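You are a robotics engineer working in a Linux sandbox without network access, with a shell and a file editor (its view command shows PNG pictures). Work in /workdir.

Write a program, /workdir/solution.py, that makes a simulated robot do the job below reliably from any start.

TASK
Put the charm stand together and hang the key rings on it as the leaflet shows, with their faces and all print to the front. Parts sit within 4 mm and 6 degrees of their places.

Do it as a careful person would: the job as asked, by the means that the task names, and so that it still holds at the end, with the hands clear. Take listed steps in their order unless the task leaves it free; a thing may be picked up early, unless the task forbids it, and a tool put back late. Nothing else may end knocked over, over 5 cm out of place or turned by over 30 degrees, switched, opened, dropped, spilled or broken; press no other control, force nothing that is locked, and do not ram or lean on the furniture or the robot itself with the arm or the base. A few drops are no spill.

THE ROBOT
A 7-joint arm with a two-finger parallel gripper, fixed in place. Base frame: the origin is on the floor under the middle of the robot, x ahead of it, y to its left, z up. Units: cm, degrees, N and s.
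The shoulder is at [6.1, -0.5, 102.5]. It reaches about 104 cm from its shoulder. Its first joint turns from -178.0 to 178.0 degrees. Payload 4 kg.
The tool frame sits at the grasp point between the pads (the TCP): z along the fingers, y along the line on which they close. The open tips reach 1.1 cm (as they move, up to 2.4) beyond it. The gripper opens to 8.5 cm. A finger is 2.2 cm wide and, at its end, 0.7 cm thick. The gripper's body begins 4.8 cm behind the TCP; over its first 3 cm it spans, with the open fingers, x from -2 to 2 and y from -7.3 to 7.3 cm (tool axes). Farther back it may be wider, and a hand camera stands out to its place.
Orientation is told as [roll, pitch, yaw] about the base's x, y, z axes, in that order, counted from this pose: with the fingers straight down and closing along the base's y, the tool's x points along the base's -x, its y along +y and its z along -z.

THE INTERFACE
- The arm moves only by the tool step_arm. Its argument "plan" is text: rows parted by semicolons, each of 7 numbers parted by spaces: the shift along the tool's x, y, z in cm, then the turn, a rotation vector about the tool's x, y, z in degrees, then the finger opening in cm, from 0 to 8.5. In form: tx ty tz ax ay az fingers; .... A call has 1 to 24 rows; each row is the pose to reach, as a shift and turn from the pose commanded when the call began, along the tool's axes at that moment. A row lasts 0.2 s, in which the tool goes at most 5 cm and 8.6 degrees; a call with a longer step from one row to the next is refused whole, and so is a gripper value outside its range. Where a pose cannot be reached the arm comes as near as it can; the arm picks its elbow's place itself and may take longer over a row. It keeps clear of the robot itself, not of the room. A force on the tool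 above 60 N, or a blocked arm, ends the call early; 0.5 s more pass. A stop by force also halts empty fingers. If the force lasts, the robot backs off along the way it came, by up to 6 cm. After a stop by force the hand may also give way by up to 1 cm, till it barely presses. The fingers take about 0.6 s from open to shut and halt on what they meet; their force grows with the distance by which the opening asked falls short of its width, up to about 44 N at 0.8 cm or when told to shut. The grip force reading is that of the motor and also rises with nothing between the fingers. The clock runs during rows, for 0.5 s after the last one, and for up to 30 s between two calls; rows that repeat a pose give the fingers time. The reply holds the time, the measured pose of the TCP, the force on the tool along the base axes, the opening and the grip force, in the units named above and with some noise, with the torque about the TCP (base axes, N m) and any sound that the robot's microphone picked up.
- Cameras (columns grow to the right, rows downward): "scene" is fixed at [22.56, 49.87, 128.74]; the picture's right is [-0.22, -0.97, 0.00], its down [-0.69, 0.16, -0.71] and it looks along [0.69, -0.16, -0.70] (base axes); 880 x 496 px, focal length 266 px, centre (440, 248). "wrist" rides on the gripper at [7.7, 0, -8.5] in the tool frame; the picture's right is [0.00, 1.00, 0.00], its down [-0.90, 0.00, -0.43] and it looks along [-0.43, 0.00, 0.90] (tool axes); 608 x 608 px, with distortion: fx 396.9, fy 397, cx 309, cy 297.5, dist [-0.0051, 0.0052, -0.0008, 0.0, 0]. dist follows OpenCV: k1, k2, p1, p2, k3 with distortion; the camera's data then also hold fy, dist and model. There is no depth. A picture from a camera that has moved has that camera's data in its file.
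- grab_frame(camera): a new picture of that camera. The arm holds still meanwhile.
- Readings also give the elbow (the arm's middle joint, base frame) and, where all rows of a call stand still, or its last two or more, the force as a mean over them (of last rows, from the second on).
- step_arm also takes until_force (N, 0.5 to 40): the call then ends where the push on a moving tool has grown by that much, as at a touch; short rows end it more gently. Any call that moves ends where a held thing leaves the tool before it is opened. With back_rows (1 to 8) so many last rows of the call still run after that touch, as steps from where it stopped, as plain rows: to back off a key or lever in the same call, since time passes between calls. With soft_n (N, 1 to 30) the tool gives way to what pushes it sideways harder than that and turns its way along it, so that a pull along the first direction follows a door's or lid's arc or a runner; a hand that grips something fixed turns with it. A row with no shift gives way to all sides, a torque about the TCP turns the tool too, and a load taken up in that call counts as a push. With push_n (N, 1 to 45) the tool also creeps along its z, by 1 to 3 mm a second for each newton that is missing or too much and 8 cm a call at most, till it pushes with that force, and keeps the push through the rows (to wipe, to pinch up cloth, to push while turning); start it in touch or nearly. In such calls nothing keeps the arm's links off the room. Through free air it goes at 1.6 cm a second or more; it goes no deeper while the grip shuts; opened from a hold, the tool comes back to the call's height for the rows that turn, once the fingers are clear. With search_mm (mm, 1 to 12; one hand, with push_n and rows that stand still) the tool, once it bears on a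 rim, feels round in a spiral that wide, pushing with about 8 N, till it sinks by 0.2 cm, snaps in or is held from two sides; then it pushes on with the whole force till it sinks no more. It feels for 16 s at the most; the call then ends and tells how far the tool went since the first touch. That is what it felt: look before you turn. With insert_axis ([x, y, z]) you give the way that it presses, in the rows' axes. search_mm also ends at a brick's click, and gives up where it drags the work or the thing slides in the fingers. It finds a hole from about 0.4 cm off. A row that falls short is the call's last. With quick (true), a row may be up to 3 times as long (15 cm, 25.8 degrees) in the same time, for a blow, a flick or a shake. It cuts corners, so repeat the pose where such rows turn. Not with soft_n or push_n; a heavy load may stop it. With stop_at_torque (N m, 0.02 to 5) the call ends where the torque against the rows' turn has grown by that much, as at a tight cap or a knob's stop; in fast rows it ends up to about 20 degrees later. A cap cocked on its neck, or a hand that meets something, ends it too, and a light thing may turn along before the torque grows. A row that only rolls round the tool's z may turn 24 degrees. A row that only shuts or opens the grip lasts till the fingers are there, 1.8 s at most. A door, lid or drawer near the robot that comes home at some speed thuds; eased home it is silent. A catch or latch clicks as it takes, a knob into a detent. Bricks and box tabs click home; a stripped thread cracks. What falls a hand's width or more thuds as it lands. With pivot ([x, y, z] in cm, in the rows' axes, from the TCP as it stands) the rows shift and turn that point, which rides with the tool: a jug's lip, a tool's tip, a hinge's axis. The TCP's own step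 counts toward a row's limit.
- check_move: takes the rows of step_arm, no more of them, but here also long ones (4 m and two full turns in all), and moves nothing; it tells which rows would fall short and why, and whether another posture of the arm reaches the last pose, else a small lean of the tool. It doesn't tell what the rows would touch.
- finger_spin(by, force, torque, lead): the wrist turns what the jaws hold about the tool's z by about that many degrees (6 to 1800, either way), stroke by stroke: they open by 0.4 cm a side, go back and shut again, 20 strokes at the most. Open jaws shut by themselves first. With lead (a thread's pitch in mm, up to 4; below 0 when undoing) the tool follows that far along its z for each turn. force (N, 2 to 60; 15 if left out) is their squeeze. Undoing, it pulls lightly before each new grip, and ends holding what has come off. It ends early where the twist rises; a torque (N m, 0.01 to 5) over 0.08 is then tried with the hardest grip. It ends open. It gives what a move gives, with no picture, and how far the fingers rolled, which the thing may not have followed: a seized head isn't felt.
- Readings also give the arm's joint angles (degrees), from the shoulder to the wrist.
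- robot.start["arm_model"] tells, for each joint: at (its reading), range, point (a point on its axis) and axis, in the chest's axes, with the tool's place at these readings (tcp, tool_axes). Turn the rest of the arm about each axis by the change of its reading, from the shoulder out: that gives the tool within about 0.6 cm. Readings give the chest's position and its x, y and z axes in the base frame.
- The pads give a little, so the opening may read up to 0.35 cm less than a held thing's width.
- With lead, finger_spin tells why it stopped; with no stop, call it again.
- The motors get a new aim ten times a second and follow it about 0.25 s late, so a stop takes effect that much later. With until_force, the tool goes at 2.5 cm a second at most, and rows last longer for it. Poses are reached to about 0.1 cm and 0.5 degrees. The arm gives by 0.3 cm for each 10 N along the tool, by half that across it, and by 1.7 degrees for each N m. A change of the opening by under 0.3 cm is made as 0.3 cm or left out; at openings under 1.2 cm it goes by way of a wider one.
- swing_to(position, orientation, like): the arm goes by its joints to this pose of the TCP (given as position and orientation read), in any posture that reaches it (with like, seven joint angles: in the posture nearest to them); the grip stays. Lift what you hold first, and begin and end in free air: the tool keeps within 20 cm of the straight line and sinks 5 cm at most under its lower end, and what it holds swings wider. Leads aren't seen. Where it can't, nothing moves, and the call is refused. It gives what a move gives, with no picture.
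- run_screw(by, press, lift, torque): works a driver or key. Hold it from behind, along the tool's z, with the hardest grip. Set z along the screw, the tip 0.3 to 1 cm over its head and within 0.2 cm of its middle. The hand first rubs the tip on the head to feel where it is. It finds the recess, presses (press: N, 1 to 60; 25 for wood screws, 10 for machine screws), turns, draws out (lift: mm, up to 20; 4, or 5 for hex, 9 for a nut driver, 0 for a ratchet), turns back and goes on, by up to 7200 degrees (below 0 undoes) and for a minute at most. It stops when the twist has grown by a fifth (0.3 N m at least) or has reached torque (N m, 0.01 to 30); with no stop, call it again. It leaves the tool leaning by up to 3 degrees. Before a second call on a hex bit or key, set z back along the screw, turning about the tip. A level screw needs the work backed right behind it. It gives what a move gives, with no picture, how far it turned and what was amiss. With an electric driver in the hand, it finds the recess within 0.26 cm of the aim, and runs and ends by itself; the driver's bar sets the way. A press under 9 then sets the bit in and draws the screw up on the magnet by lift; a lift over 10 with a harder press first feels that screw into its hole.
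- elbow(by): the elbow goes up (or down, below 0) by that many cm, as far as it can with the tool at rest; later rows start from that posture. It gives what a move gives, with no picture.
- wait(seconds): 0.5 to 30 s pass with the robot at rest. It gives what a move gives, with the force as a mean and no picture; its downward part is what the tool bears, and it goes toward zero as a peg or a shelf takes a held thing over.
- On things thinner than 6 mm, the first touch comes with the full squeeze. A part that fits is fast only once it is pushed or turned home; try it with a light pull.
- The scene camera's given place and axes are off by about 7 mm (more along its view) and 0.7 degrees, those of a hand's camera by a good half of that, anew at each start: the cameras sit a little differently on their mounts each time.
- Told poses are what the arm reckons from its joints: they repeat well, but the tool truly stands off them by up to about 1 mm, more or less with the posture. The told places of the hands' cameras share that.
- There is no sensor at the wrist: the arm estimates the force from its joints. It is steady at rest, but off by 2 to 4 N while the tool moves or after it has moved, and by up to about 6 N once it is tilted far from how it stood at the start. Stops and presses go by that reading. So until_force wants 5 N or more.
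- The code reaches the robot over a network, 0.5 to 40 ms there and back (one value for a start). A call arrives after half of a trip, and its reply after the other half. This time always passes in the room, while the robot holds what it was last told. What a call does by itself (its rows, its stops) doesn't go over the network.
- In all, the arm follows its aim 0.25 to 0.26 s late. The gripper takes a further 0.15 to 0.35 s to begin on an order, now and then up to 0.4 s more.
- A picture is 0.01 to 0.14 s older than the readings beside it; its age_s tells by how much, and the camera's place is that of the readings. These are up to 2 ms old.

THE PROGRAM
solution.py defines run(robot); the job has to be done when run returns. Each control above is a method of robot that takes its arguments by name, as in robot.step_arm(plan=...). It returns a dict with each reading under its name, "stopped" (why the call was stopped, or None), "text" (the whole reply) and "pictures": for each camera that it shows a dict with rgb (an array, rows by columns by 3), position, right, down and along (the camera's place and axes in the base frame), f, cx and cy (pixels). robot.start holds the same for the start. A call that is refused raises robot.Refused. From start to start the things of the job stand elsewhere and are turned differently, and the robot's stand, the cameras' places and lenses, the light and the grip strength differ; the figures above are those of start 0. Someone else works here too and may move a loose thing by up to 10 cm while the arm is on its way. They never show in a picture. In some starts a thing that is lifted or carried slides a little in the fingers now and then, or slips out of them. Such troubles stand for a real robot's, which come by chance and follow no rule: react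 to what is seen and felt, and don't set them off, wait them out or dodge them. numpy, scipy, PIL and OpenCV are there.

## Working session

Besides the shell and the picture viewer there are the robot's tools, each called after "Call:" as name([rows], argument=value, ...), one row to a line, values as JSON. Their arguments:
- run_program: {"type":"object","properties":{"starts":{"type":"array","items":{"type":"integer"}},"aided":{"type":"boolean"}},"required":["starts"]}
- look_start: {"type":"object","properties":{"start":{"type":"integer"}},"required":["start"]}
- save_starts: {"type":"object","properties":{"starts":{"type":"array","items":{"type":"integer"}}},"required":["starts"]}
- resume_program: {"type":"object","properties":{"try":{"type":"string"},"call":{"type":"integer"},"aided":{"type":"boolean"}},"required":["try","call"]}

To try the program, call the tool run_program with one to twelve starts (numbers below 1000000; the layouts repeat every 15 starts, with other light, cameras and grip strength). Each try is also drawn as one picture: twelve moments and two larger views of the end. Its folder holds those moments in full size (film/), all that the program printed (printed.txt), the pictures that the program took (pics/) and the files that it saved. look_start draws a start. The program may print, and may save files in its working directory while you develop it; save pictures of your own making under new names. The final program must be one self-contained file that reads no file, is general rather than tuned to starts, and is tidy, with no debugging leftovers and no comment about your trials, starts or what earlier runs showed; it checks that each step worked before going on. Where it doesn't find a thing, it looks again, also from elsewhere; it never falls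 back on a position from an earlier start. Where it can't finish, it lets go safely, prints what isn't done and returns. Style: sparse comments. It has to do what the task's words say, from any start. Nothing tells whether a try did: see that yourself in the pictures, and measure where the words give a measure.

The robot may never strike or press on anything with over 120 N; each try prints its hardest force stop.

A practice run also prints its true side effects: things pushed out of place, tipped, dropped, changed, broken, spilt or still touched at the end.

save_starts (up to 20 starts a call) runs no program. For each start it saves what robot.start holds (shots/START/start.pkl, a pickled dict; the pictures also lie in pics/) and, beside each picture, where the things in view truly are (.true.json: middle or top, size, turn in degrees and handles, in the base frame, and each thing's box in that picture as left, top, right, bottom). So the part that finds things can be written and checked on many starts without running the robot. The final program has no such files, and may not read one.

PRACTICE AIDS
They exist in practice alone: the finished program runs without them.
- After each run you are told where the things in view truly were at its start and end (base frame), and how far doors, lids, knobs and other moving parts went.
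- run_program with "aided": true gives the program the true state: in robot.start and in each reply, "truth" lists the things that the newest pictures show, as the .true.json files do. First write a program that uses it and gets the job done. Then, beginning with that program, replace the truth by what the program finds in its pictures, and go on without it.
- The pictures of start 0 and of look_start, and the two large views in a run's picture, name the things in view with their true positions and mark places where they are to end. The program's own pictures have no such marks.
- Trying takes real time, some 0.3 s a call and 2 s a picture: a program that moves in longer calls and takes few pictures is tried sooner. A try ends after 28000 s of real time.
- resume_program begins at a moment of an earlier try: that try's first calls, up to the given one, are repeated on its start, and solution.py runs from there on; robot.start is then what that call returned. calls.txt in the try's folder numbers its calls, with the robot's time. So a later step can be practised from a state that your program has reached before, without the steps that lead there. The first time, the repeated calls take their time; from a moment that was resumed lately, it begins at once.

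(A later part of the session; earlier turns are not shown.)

View /workdir/pics/a.png

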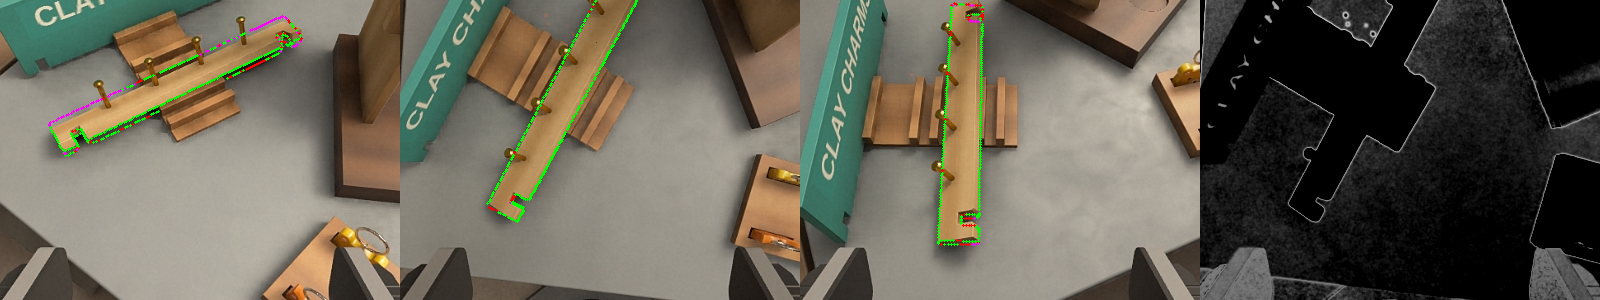

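```bash
cd /workdir && ls dev/src && wc -l dev/src/*
```

```text
a_geom.py
b_shapes.py
c2_find.py
c3_fallen.py
c_view.py
d_arm.py
e2_ways.py
e3_drag.py
e_world.py
f_job.py
   179 dev/src/a_geom.py
   198 dev/src/b_shapes.py
   171 dev/src/c2_find.py
   170 dev/src/c3_fallen.py
   183 dev/src/c_view.py
   186 dev/src/d_arm.py
   209 dev/src/e2_ways.py
   104 dev/src/e3_drag.py
   137 dev/src/e_world.py
   641 dev/src/f_job.py
  2178 total
```

```bash
cd /workdir && cat dev/t69.py && cat dev/src/c3_fallen.py
```

```text
exec(open('/workdir/dev/t60.py').read().split("if __name__")[0])
j,V=getjob('030_start146','end'); vs=[V[k] for k in (151,154,157)]
part=[b for b in j.boards if b.local is None][0]; things=[t for t in j.world.things if t.local is not None]
others=[(t.T,t.shape.boxes) for t in things]
seat=j.board_block.T@BOARD_SEATS[0]
for k in V:
    if 135<k<150: print(k,tint_of(V[k],RAIL,seat,others).round(2))
tint=tint_of(V[[k for k in V if 135<k<150][0]],RAIL,seat,others)
mid=carry(seat,RAIL.middle)*(1,1,0)+Z*75
H=Heap(vs,RAIL,tint,mid,things)
U=flat(38.2,47.4,23,76.8)@frame(R=turn(X*-78))@frame(-RAIL.middle); T,fit=hunt(vs,RAIL,U,(.5,.5,.5,8,8,8),NUDGES,others,frame(carry(U,RAIL.middle))); print(fit.share,fit.snugness,gap(U,T).round(1),H.place(T[:3,:3])[0], distances(others,carry(T,RAIL.outline),0).min())
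for G in H.guesses(8): print(H.place(G[:3,:3])[0].round(1),gap(T,G).round(1))
tile([draw2(v,[(RAIL,T,others)],1)[100:400,100:500] for v in vs]+[cv2.cvtColor((255*likeness(vs[1],tint,13)).astype(np.uint8),8)[100:400,100:500]],cols=4)


# ---------------------------------------------------------------- finding a part that has fallen

DIRECTIONS = np.array([heading(137.5 * i) * np.sqrt(1 - z * z) + Z * z for i, z in enumerate(np.arange(0.5, 48) / 48)])


def filling(shape, count=40):
    """Points inside a shape."""
    rng, bulk = np.random.default_rng(0), shape.boxes[:, 1].prod(1)
    boxes = shape.boxes[rng.choice(len(bulk), count, p=bulk / bulk.sum())]
    return boxes[:, 0] + boxes[:, 1] * rng.uniform(-0.8, 0.8, (count, 3))


def chroma(rgb):
    c = np.log(rgb + 12)
    return c - c.mean(-1, keepdims=True)


def tint_of(view, shape, T, others):
    """The colour of a part, whatever the shade."""
    P = carry(T, filling(shape, 200))
    uv = view.project(P)
    shown = view.open_at(uv) & ~np.any([blocked(view.eye, P, U, boxes) for U, boxes in others], 0)
    return np.median(chroma(view.sample(uv))[shown if shown.sum() > 10 else slice(None)], 0)


def likeness(view, tint, radius):
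    """How much more like that colour each pixel is than what lies round it, from 0 to 1."""
    like = np.exp(-(norm(chroma(view.smooth) - tint) / (0.06 + 0.25 * norm(tint))) ** 2).astype(np.float32)
    return np.maximum(like - cv2.blur(like, (int(50 * radius),) * 2), 0)


def strange_edges(view, things):
    """For each pixel, the distance to the nearest edge that isn't one of the things', and that edge's normal."""
    light = np.log(cv2.GaussianBlur(view.smooth, (0, 0), 0.8) + 20)
    gx, gy = cv2.Scharr(light, -1, 1, 0) / 32, cv2.Scharr(light, -1, 0, 1) / 32
    edges = cv2.Canny((gx * 1000).astype(np.int16), (gy * 1000).astype(np.int16), 15, 30, L2gradient=True) > 0
    angle = np.angle(((gx + 1j * gy) ** 2).sum(2)) / 2
    for thing in things:
        _, uv, t, step, _ = in_sight(view, thing.shape, thing.T, [(o.T, o.shape.boxes) for o in things if o is not thing])
        course = np.full(edges.shape, np.nan, np.float32)
        for p, d, length in zip(uv, t, step):
            ends = np.rint([p - d * length / 2, p + d * length / 2]).astype(int).tolist()
            cv2.line(course, *map(tuple, ends), float(np.arctan2(d[1], d[0])), 4)
        edges &= ~(np.abs(np.cos(course - angle)) < 0.3)
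    away, (i, j) = ndimage.distance_transform_edt(~edges, return_indices=True)
    return np.dstack([away, np.cos(angle[i, j]), np.sin(angle[i, j])])


class Heap:
    """A block of space over the table, with the signs of a part in it: edges in each direction, and its colour."""

    def __init__(self, views, shape, tint, middle, things):
        self.shape, self.inside, self.radius = shape, filling(shape, 50), shape.radius
        self.cell = cell = 0.25 + 0.013 * self.radius
        self.rim, self.wide, self.high = int(self.radius / cell) + 2, int((22 + self.radius) / cell), int(4 / cell)
        self.size = self.wide + 2 * self.rim
        self.levels = self.high + int(min(2 * self.radius, 13) / cell) + 2
        self.corner = np.r_[middle[:2] - cell * self.size / 2, TABLE]
        self.above = np.mean([v.eye - middle for v in views], 0)
        grid = self.corner + cell * np.mgrid[:self.levels, :self.size, :self.size][[1, 2, 0]].reshape(3, -1).T
        signs = np.ones((len(DIRECTIONS) + 1, len(grid)), np.float32)
        for view in views:
            uv = view.project(grid)
            column, row = np.clip(np.rint(uv), 0, view.size - 1).astype(int).T
            away, nx, ny = strange_edges(view, things)[row, column].T
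            plane = np.cross(grid - view.eye, np.c_[-ny, nx] @ view.cam[:3, :2].T)
            plane, hidden = (plane / norm(plane)[:, None]).astype(np.float32), ~view.open_at(uv)
            near = np.exp(-(away * norm(grid - view.eye) / view.f[0] / (1.3 * cell)) ** 2).astype(np.float32)
            for sign, direction in zip(signs, DIRECTIONS.astype(np.float32)):
                sign *= 0.2 + np.where(hidden, 0.3, near * np.exp(-(plane @ direction / 0.35) ** 2))
            signs[-1] *= 0.2 + np.where(hidden, 0.3, likeness(view, tint, self.radius)[row, column])
        signs **= 1 / len(views)
        signs[-1, distances([(t.T, t.shape.boxes) for t in things], grid + Z * 1e-3, 0) < -0.1] = -1
        self.signs = (100 * signs).astype(np.int16).reshape(len(signs), self.levels, -1)
        lengths = np.bincount(shape.edge)[shape.edge]
        self.order = np.argsort(np.random.default_rng(0).exponential(size=len(lengths)) * lengths ** 0.4)[:200]
        self.shown = np.array([~blocked(100 * d, shape.P[self.order], np.eye(4), shape.boxes, -0.08)
                               for d in np.r_[DIRECTIONS, -DIRECTIONS]])
        self.outline = shape.outline - shape.middle

    def place(self, R):
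        """How well the part fits where it fits best when turned like that, and its frame there."""
        shape, turned = self.shape, self.outline @ R[2]
        if np.ptp(turned) / self.cell > self.levels - self.high - 2:
            return 0, frame()
        i = self.order[self.shown[(np.r_[DIRECTIONS, -DIRECTIONS] @ (self.above @ R)).argmax()]][:70]
        kinds = np.r_[np.abs(shape.T[i] @ R.T @ DIRECTIONS.T).argmax(1), np.full(len(self.inside), -1)]
        P = (np.r_[shape.P[i], self.inside] - shape.middle) @ R.T - Z * turned.min()
        x, y, z = np.maximum(np.rint(P / self.cell) + (self.rim, self.rim, 0), 0).astype(int).T
        total = np.zeros((self.high, self.wide * self.size), np.int16)
        for kind, level, at in zip(kinds.tolist(), z.tolist(), (x * self.size + y).tolist()):
            total += self.signs[kind, level:level + self.high, at:at + total.shape[1]]
        total = total.reshape(self.high, self.wide, -1)[..., :self.wide]
        z, x, y = np.unravel_index(total.argmax(), total.shape)
        p = self.corner + self.cell * np.array([x + self.rim, y + self.rim, z]) - Z * turned.min()
        return total[z, x, y] / len(kinds), frame(p, R) @ frame(-shape.middle)

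    def guesses(self, count):
        """Likely frames of the part; attitudes in which it lies low are tried the most."""
        rng = np.random.default_rng(0)
        turns = Rotation.from_quat(rng.normal(size=(60000, 4))).as_matrix()
        height = -(turns[:, 2] @ self.outline[ConvexHull(self.outline).vertices].T).min(1)
        odds = np.exp(-(height - height.min()) / 1.2) + 0.01
        turns = turns[rng.choice(len(turns), int(400 * self.radius) + 1000, False, odds / odds.sum())]
        extent, found = np.ptp(self.outline, axis=0), []
        play = 100 / (extent.sum() - extent)
        for kept, scale in ((40, 1.2), (25, 0.8), (count, 0.5), (count, 0)):
            ranked, found = sorted(found + [self.place(R) for R in turns], key=lambda f: -f[0]), []
            for score, T in ranked[:1500]:
                if len(found) < kept and all(norm(misfit(self.shape, U, T) / np.r_[1, 1, 1, 2 * play]) > 1 for _, U in found):
                    found.append((score, T))
            turns = [T[:3, :3] @ turn(rng.normal(size=3) * play * scale) for _, T in found for _ in range(30)]
        return [T for _, T in found]


def print_on(view, shape, T, side, others):
    """How plainly that side of a flat part (-1 is its front) bears print, and how far up its colour lies.

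    Both are 0 where the picture doesn't tell."""
    centre, half = shape.boxes[shape.boxes[:, 1].prod(1).argmax()]
    x, z = np.meshgrid(*[np.arange(-0.7 * h, 0.7 * h, 0.1) for h in half[::2]])
    P = carry(T, centre + np.dstack([x, 0 * x + side * half[1], z]))
    uv, eye = view.project(P), carry(inv(T), view.eye) - centre
    shown = view.open_at(uv) & ~np.any([blocked(view.eye, P.reshape(-1, 3), *o, 0.2) for o in others], 0).reshape(x.shape)
    if side * eye[1] < 0.3 * norm(eye) or shown.mean() < 0.5:
        return np.zeros(2)
    ink, tint = np.log(view.sample(uv) + 20).mean(2) * (1 if shape is HEADER else -1), chroma(view.sample(uv))
    marks = np.percentile(cv2.morphologyEx(ink, cv2.MORPH_TOPHAT, np.ones((7, 7)))[shown], 98)
    odd = norm(tint - np.median(tint[shown], 0)) * shown
    return np.array([np.clip(marks - 0.18, -0.1, 0.1), (odd * z).mean() / half[2]])


def right_way_round(views, shape, T, others, hint):
    """Of the frames in which a flat part's outline is the same, the one that agrees with its print or pegs."""
    if shape in (PANEL, DISH):
        return T
    flips = (0 * Z, Z) if shape in (CAT, BEAR) else (0 * Z, Z, X, Y)
    frames = [T @ frame(Z * shape.middle, turn(180 * axis)) @ frame(-Z * shape.middle) for axis in flips]

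    def agreement(U):
        details = {RAIL: (RAIL, RAIL_PEGS), HEADER: (HEADER,)}.get(shape, ())
        edges = [find_edges(v, detail, U, 2.5, others) for v in views for detail in details]
        front, back = (sum(print_on(v, shape, U, side, others) for v in views) * (shape is not RAIL) for side in (-1, 1))
        print('  flip', round(sum((seen - 0.8 * due).sum() for *_, seen, due in edges)), round(front[0] - back[0], 2))
        return (sum((seen - 0.8 * due).sum() for *_, seen, due in edges) / 100
                + front[0] - back[0] + front[1] * (shape is TAG) - 1e-4 * norm(gap(hint, U)[3:]))

    return max(frames, key=agreement)


def find_fallen(views, shape, tint, middle, things, hints):
    """The frame of a part that lies somewhere about `middle`, perhaps as in one of the hints; or None."""
    others = [(t.T, t.shape.boxes) for t in things]

    def rated(T, sunk):
        T, fit = settle(views, shape, T, (0.5, 0.5, 0.5, 8, 8, 8), others=others, axes=T @ frame(shape.middle))
        afloat = distances(others, carry(T, shape.outline), 0).min()
        toll = 0.1 * np.clip(max(afloat, -afloat - sunk) - 0.3, 0, 2) + (fit.seen < 0.4 * len(shape.P))
        return fit.snugness - toll, fit.share - toll, T

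    found = [rated(hunt(views, shape, T, (0.4, 0.4, 0.4, 3, 3, 3), NUDGES, others, frame(carry(T, shape.middle)), 0.85)[0], 2)
             for T in hints]
    if max(share for _, share, _ in found) < 0.85:
        found += [rated(T, 0.3) for T in Heap(views, shape, tint, middle, things).guesses(16)]
    _, share, T = max(found, key=lambda f: f[0])
    print('fallen', np.round(sorted(f[0] for f in found)[::-1][:5], 2), round(share, 2))
    if share > 0.55:
        return rated(right_way_round(views, shape, T, others, hints[0]), 2)[2]
```

```bash
cd /workdir && cat dev/src/a_geom.py dev/src/b_shapes.py
```

```text
"""Builds the charm stand of the leaflet and hangs the key rings on it. Units: cm, degrees, N."""
import contextlib
import copy
import itertools

import cv2
import numpy as np
from scipy import fft, ndimage, sparse
from scipy.sparse.csgraph import dijkstra
from scipy.spatial import ConvexHull
from scipy.spatial.transform import Rotation

X, Y, Z = np.eye(3)
TABLE = 74.0


class Trouble(Exception):
    """A step that can't be done."""


# ---------------------------------------------------------------- frames

def turn(vector):
    return cv2.Rodrigues(np.radians(np.asarray(vector, float)))[0]


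def turn_of(R):
    return Rotation.from_matrix(R[:3, :3]).as_rotvec(degrees=True)


def frame(p=(0, 0, 0), R=None):
    T = np.eye(4)
    T[:3, 3] = p
    if R is not None:
        T[:3, :3] = R
    return T


def shift(x=0.0, y=0.0, z=0.0):
    return frame((x, y, z))


def flat(x, y, yaw, z=TABLE):
    return frame((x, y, z), turn(Z * yaw))


def nudge(d):
    return frame(d[:3], turn(d[3:6]))


def inv(T):
    return frame(-T[:3, :3].T @ T[:3, 3], T[:3, :3].T)


def carry(T, P):
    return np.asarray(P, float) @ T[:3, :3].T + T[:3, 3]


def gap(A, B):
    """Shift and turn from A to B, in A's axes."""
    D = inv(A) @ B
    return np.r_[D[:3, 3], turn_of(D)]


def yaw_of(T):
    return np.degrees(np.arctan2(T[1, 0], T[0, 0]))


def wrap(a):
    return (a + 180.0) % 360.0 - 180.0


def norm(v):
    return np.linalg.norm(v, axis=-1)


def heading(a):
    return np.array([np.cos(np.radians(a)), np.sin(np.radians(a)), 0.0])


# ---------------------------------------------------------------- shapes

class Shape:
    """Edge samples for fitting to pictures, and boxes for hiding and for clearance.

    A sample has a point P, a tangent T, a darker side D if that is known, and a radius R if it is a wire's side."""

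    def __init__(self, pitch=0.3, on_hand=False):
        self.pitch, self.on_hand = pitch, on_hand
        self.P, self.T, self.D = (np.zeros((0, 3)) for _ in range(3))
        self.edge, self.R = np.zeros(0, int), np.zeros(0)
        self.boxes = np.zeros((0, 2, 3))

    def samples(self, P, T, dark=0.0, radius=0.0):
        self.edge = np.r_[self.edge, np.full(len(P), self.edge[-1] + 1 if len(self.edge) else 0)]
        self.P = np.r_[self.P, P]
        self.T = np.r_[self.T, T + 0 * P]
        self.D = np.r_[self.D, dark + 0 * P]
        self.R = np.r_[self.R, radius + 0 * P[:, 0]]
        return self

    def wire(self, radius):
        """Makes the last edge the middle of a round wire."""
        last = self.edge == self.edge[-1]
        self.R[last] = radius
        return self.samples(self.P[last], self.T[last], radius=-radius)

    def curve(self, points):
        points = np.array(points, float)
        gone = np.r_[0, np.cumsum(norm(np.diff(points, axis=0)))]
        P = np.stack([np.interp(np.arange(0, gone[-1], self.pitch), gone, c) for c in points.T], 1)
        T = np.gradient(P, axis=0)
        return self.samples(P, T / norm(T)[:, None])

    def line(self, a, b, dark=0.0):
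        a, b = np.array(a, float), np.array(b, float)
        n = max(3, int(norm(b - a) / self.pitch))
        t = (np.arange(n) + 1.0) / (n + 1)
        return self.samples(a + t[:, None] * (b - a), (b - a) / norm(b - a), dark)

    def rect(self, x, y, z, dark=False):
        c = np.array([(x[0], y[0], z), (x[1], y[0], z), (x[1], y[1], z), (x[0], y[1], z)], float)
        for a, b in zip(c, np.roll(c, -1, 0)):
            self.line(a, b, np.cross(Z, b - a) / norm(b - a) * dark)
        return self

    def circle(self, centre, r, u=X, v=Y, dark=False):
        a = np.linspace(0, 2 * np.pi, max(12, int(2 * np.pi * r / self.pitch)), endpoint=False)[:, None]
        out = np.cos(a) * u + np.sin(a) * v
        return self.samples(centre + r * out, np.cos(a) * v - np.sin(a) * u, -out * dark)

    def prism(self, outline, u, v, w, half):
        c = np.array([a * u + b * v for a, b in outline])
        for a, b in zip(c, np.roll(c, -1, 0)):
            self.line(a - w * half, a + w * half)
            if norm(b - a) > 0.28:
                self.line(a - w * half, b - w * half).line(a + w * half, b + w * half)
        return self

    def box(self, x, y, z):
        lo_hi = np.sort(np.array([x, y, z], float), axis=1).T
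        self.boxes = np.r_[self.boxes, [[lo_hi.mean(0), (lo_hi[1] - lo_hi[0]) / 2]]]
        return self

    @property
    def outline(self):
        """Points all round it."""
        corners = self.boxes[:, None, 0] + self.boxes[:, None, 1] * list(itertools.product((-1, 1), repeat=3))
        return np.r_[corners.reshape(-1, 3), self.P[::6]]

    @property
    def middle(self):
        return (self.outline.min(0) + self.outline.max(0)) / 2

    @property
    def radius(self):
        return norm(self.outline - self.middle).max()

    def slab(self, x, y, top):
        self.rect((-x, x), (-y, y), top).box((-x, x), (-y, y), (0, top))
        return self


def blocked(eye, P, T, boxes, grow=-0.02):
    """Which points the boxes (in frame T) hide from the eye."""
    Ti = inv(T)
    o = carry(Ti, eye)
    d = carry(Ti, P) - o
    d = np.where(np.abs(d) < 1e-9, 1e-9, d)[:, None]
    a = (boxes[:, 0] - boxes[:, 1] - grow - o) / d
    b = (boxes[:, 0] + boxes[:, 1] + grow - o) / d
    near, far = np.minimum(a, b).max(2), np.maximum(a, b).min(2)
    return ((near < far) & (near < 1) & (far > 0)).any(1)


def box_distance(P, T, boxes):
    q = np.abs(carry(inv(T), P)[..., None, :] - boxes[:, 0]) - boxes[:, 1]
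    return (norm(np.maximum(q, 0)) + np.minimum(q.max(-1), 0)).min(-1)


# ---------------------------------------------------------------- the kit
# Each part has x to the right, y to the back and z up from its foot.

BASE_TOP, SLOT_X, SLOT_Y, RECESS, TAG_SLOT_Y = 2.4, 11.2, 3.0, (6.2, -5.5), -6.6
TAB, STEP_TOP, PANEL_TOP, NOTCH = 1.9, 13.1, 21.9, 1.43
NOTCHES = ((-3.0, STEP_TOP), (1.0, PANEL_TOP), (3.6, PANEL_TOP))
RAIL_TOP, HEADER_TOP, PEGS, PEG_Z = 3.2, 7.8, (-7.5, -2.5, 2.5, 7.5), 2.2
HALF = 0.45
RING_Z, RING_R, HANG = 4.55, 1.22, 0.87
TAG_DEPTH, RECESS_DEPTH, LAP = 1.0, 0.5, 2 * NOTCH
TAG_TOP, DISH_TOP, DISH_R, HOLDER_TOP, PANEL_BLOCK_TOP = 4.2, 2.2, 2.6, 1.5, 2.4
LEAFLET_REST = frame(Z * (TABLE + 0.55), turn(X * -30))
RACK_SLOTS = [(x, y) for y in (-3.0, 3.0) for x in (-9.3, -3.1, 3.1, 9.3)]


def notch(middle, rim, floor):
    side = [(0.65, rim), (0.48, rim + 0.17 * np.sign(floor - rim)), (0.48, floor)]
    return [(middle - d, z) for d, z in side] + [(middle + d, z) for d, z in side[::-1]]


def base_shape():
    s = Shape().slab(13.5, 8.5, BASE_TOP)
    for side in (-1, 1):
        s.rect(side * SLOT_X + np.array([-0.48, 0.48]), (SLOT_Y - 3.52, SLOT_Y + 3.52), BASE_TOP, dark=True)
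        s.circle((side * RECESS[0], RECESS[1], BASE_TOP), 2.15, dark=True)
    return s.rect((-2.55, 2.55), (TAG_SLOT_Y - 0.18, TAG_SLOT_Y + 0.18), BASE_TOP, dark=True)


def panel_shape():
    low, mid, high = (notch(y, top, top - NOTCH) for y, top in NOTCHES)
    outline = [(-5.2, TAB), (-5.2, STEP_TOP), *low, (-0.8, STEP_TOP), (-0.8, PANEL_TOP), *mid, *high,
               (5.2, PANEL_TOP), (5.2, TAB)]
    s = Shape(0.25).prism(outline, Y, Z, X, HALF)
    for (y0, z0), (y1, z1) in zip(outline, outline[1:]):
        if y0 != y1:
            s.box((-HALF, HALF), (y0, y1), (TAB, min(z0, z1)))
    return s.box((-HALF, HALF), (-3.5, 3.5), (0, TAB + 1))


def board_shape(top):
    outline = [(-13, 0), *notch(-SLOT_X, 0, NOTCH), *notch(SLOT_X, 0, NOTCH), (13, 0)]
    s = Shape(0.25).prism(outline + [(13, top), (-13, top)], X, Z, Y, HALF)
    for (x0, z0), (x1, z1) in zip(outline, outline[1:]):
        if x0 != x1:
            s.box((x0, x1), (-HALF, HALF), (max(z0, z1), top))
    return s


def rail_shapes():
    """The rail, and apart from it the edges of its pegs."""
    rail, pegs = board_shape(RAIL_TOP), Shape(0.25).box((-13, 13), (-HALF, HALF), (0, RAIL_TOP))
    for x in PEGS:
        for r, y0, y1 in ((0.225, -0.5, -2.6), (0.4, -2.65, -3.15)):
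            pegs.line((x, y0, PEG_Z), (x, y1, PEG_Z)).wire(r)
            rail.box((x - 0.8 * r, x + 0.8 * r), (y0, y1), (PEG_Z - 0.8 * r, PEG_Z + 0.8 * r))
    return rail, pegs


def rack_shape():
    s = Shape().slab(12.5, 4.5, HOLDER_TOP)
    for x, y in RACK_SLOTS:
        s.rect((x - 2.1, x + 2.1), (y - 0.51, y + 0.51), HOLDER_TOP, dark=True)
    return s


def tag_shape():
    s = Shape(0.2).prism([(-2.5, 0), (2.5, 0), (2.5, TAG_TOP), (-2.5, TAG_TOP)], X, Z, Y, 0.15)
    return s.box((-2.5, 2.5), (-0.15, 0.15), (0, TAG_TOP))


def dish_shape():
    s = Shape(0.25).circle(Z * DISH_TOP, DISH_R).circle(Z * DISH_TOP, 2.27)
    for x, y in ((2.6, 1.0), (2.3, 1.8), (1.8, 2.3), (1.0, 2.6)):
        s.box((-x, x), (-y, y), (0, DISH_TOP - 0.05))
    return s


def charm_shape(ear):
    s = Shape(0.15).circle(Z * RING_Z, RING_R, X, Z).wire(0.09)
    half = [(0, 0), (0.8, 0.03), (1.3, 0.16), (1.68, 0.42), (1.87, 0.8), (1.92, 1.4), *ear, (0.8, 2.78), (0.2, 2.83)]
    for side in (-1, 1):
        for y in (-0.38, 0.38):
            s.curve([(side * x, y, z) for x, z in half])
        s.line((side * ear[1][0], -0.38, ear[1][1]), (side * ear[1][0], 0.38, ear[1][1]))
        s.circle((side * 1.45, -0.39, 2.68), 0.21, X, Z).circle((side * 0.82, -0.39, 1.8), 0.16, X, Z, dark=True)
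    s.circle((0, -0.39, 1.0), 0.52, 1.18 * X, Z)
    for x, z in ((1.0, (0.05, 2.78)), (1.5, (0.3, 2.78)), (1.85, (0.8, 2.7))):
        s.box((-x, x), (-0.39, 0.39), z)
    return s


def leaflet_shape():
    s = Shape(0.6).line((-21, 0, 0), (21, 0, 0))
    for x in (-21, 21):
        s.line((x, 0, 0), (x, 0, 20))
    for z in (0.9, 13.9):
        s.line((-20.1, 0, z), (20.1, 0, z))
    return s.box((-21, 21), (0.05, 12), (0, 29.7))


def group(members):
    """One shape made of several (shape, frame), all squarely set to it."""
    s = Shape()
    for shape, T in members:
        for e in np.unique(shape.edge):
            i = shape.edge == e
            s.samples(carry(T, shape.P[i]), shape.T[i] @ T[:3, :3].T, shape.D[i] @ T[:3, :3].T, shape.R[i])
        s.boxes = np.r_[s.boxes, np.stack([carry(T, shape.boxes[:, 0]), shape.boxes[:, 1] @ np.abs(T[:3, :3].T)], 1)]
    return s


BASE, PANEL, HEADER, RACK = base_shape(), panel_shape(), board_shape(HEADER_TOP), rack_shape()
(RAIL, RAIL_PEGS), TAG, DISH, LEAFLET = rail_shapes(), tag_shape(), dish_shape(), leaflet_shape()
CAT = charm_shape([(1.9, 2.1), (1.83, 2.9), (1.68, 3.42)])
BEAR = charm_shape([(1.87, 2.2), (2.0, 2.65), (1.9, 2.98), (1.6, 3.18), (1.25, 3.16), (1.0, 2.98)])
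PANEL_BLOCK, TAG_BLOCK = Shape().slab(6.5, 5.0, PANEL_BLOCK_TOP), Shape(0.2).slab(3.5, 1.8, HOLDER_TOP)
BOARD_BLOCK = Shape().box((-3.5, 3.5), (-8, 8), (0, 1.6))
POT = Shape(0.25).circle(Z * 3.1, 1.7).box((-1.7, 1.7), (-1.0, 1.0), (0, 3.05)).box((-1.0, 1.0), (-1.7, 1.7), (0, 3.05))
PANEL_SEATS = [shift(-3.8, 0, 0.5), shift(3.8, 0, 0.5)]
BOARD_SEATS = [shift(0, y, 0.5) for y in (-6.0, 0.0, 6.0)]
TAG_SEAT = shift(z=0.4)

# Where the leaflet puts the parts, in the base's frame.
PANEL_PLACES = [shift(side * SLOT_X, SLOT_Y, BASE_TOP - TAB) for side in (-1, 1)]
BOARD_PLACES = [shift(0, SLOT_Y + y, BASE_TOP - TAB + top - LAP) for y, top in NOTCHES]
DISH_PLACES = {'pink': shift(-RECESS[0], RECESS[1], BASE_TOP - RECESS_DEPTH),
               'green': shift(RECESS[0], RECESS[1], BASE_TOP - RECESS_DEPTH)}
TAG_PLACE = shift(0, TAG_SLOT_Y, BASE_TOP - TAG_DEPTH)
CHARM_PLACES = [(colour, rail @ shift(x, -1.7, PEG_Z - HANG - RING_Z))
                for rail, row in zip(BOARD_PLACES, (('orange', 'green') * 2, ('blue', 'yellow') * 2))
                for x, colour in zip(PEGS, row)]


# ---------------------------------------------------------------- the hand

PIXEL_ORIGIN = -0.5


def tip_reach(width):
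    """How far the finger tips stand beyond the TCP."""
    return np.sqrt(5.75 ** 2 - (width / 2 - 0.57) ** 2) - 3.3


def finger_balls(width):
    h, e = width / 2, tip_reach(width)
    a = 0.8 * (1 - width / 8.5)
    inner, outer = (h + 0.75, e - 4.45), (h + 2.45, e - 5.1)
    knuckle = (3.06 + 3.15 * np.cos(a) + 0.38 * np.sin(a), -8.35 + 3.15 * np.sin(a) - 0.38 * np.cos(a))
    rods = [((h + 0.36, e - 0.36), (h + 0.7, e - 3.4), 0.36, 0.7, 1.1, 6), (inner, outer, 0.7, 0.6, 1.5, 3),
            ((1.32, -7.75), inner, 0.65, 0.65, 2.0, 6), (outer, knuckle, 0.6, 0.75, 2.0, 6),
            (knuckle, (3.06, -8.35), 0.75, 0.9, 1.5, 3)]
    balls = []
    for p, q, r0, r1, half, count in rods:
        for t in np.linspace(0, 1, count):
            (y, z), r = np.add(p, t * np.subtract(q, p)), r0 + t * (r1 - r0)
            balls += [(x, side * y, z, r) for x in (r - half, 0, half - r) for side in (-1, 1)]
    return np.array(balls)


def body_balls():
    balls = [(0, y, -6.6, 1.9) for y in (-1.5, 0, 1.5)]
    balls += [(x, y, -5.3, 0.55) for x in (-1.2, 1.2) for y in np.linspace(-1.6, 1.6, 5)]
    balls += [(0, 0, -z, 3.9) for z in np.arange(10.5, 32, 2.5)]
    balls += [(2.6 * np.cos(a), 2.6 * np.sin(a), -9.2, 1.3) for a in np.arange(0, 6.2, np.pi / 4)]
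    balls += [(8.2, 0, -9.6, 2.0), (6.0, 0, -11.0, 1.0)]
    balls += [(-4.9, y, z, 1.4) for y in (-0.7, 0.7) for z in (-9.1, -10.8)]
    balls += [(5.7, y, -15.2, 1.8) for y in (-3.4, -1.1, 1.1, 3.4)]
    return np.array(balls)


BODY_BALLS, PAD_BALLS = body_balls(), 36


def hand_balls(width):
    """The hand as spheres (x, y, z, radius) in the tool's frame."""
    return np.r_[finger_balls(width), BODY_BALLS]


def hand_depth(view):
    """For each pixel, how far off the hand is there."""
    depth = np.full(view.rgb.shape[:2], 1e4, np.float32)
    balls = hand_balls(view.width)
    balls = balls[(balls[:, 2] > -10) & (balls[:, 0] < 5)]
    Q = carry(inv(view.cam) @ view.tool, balls[:, :3])
    for q, uv, r in sorted(zip(Q, view.pixels(Q), balls[:, 3]), key=lambda ball: ball[2] - ball[0][2]):
        if q[2] > 2:
            cv2.circle(depth, (int(uv[0]), int(uv[1])), int((r + 0.2) * view.f[0] / q[2]), q[2] - r - 0.5, -1)
    return depth


def pad_shape(width):
    s = Shape(0.15, on_hand=True)
    e = tip_reach(width)
    for y in (-width / 2, width / 2):
        s.line((0.9, y, e - 0.02), (-0.7, y, e - 0.02), -Z).line((-1.05, y, e - 0.4), (-1.05, y, e - 3.5), X)
    return s
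```

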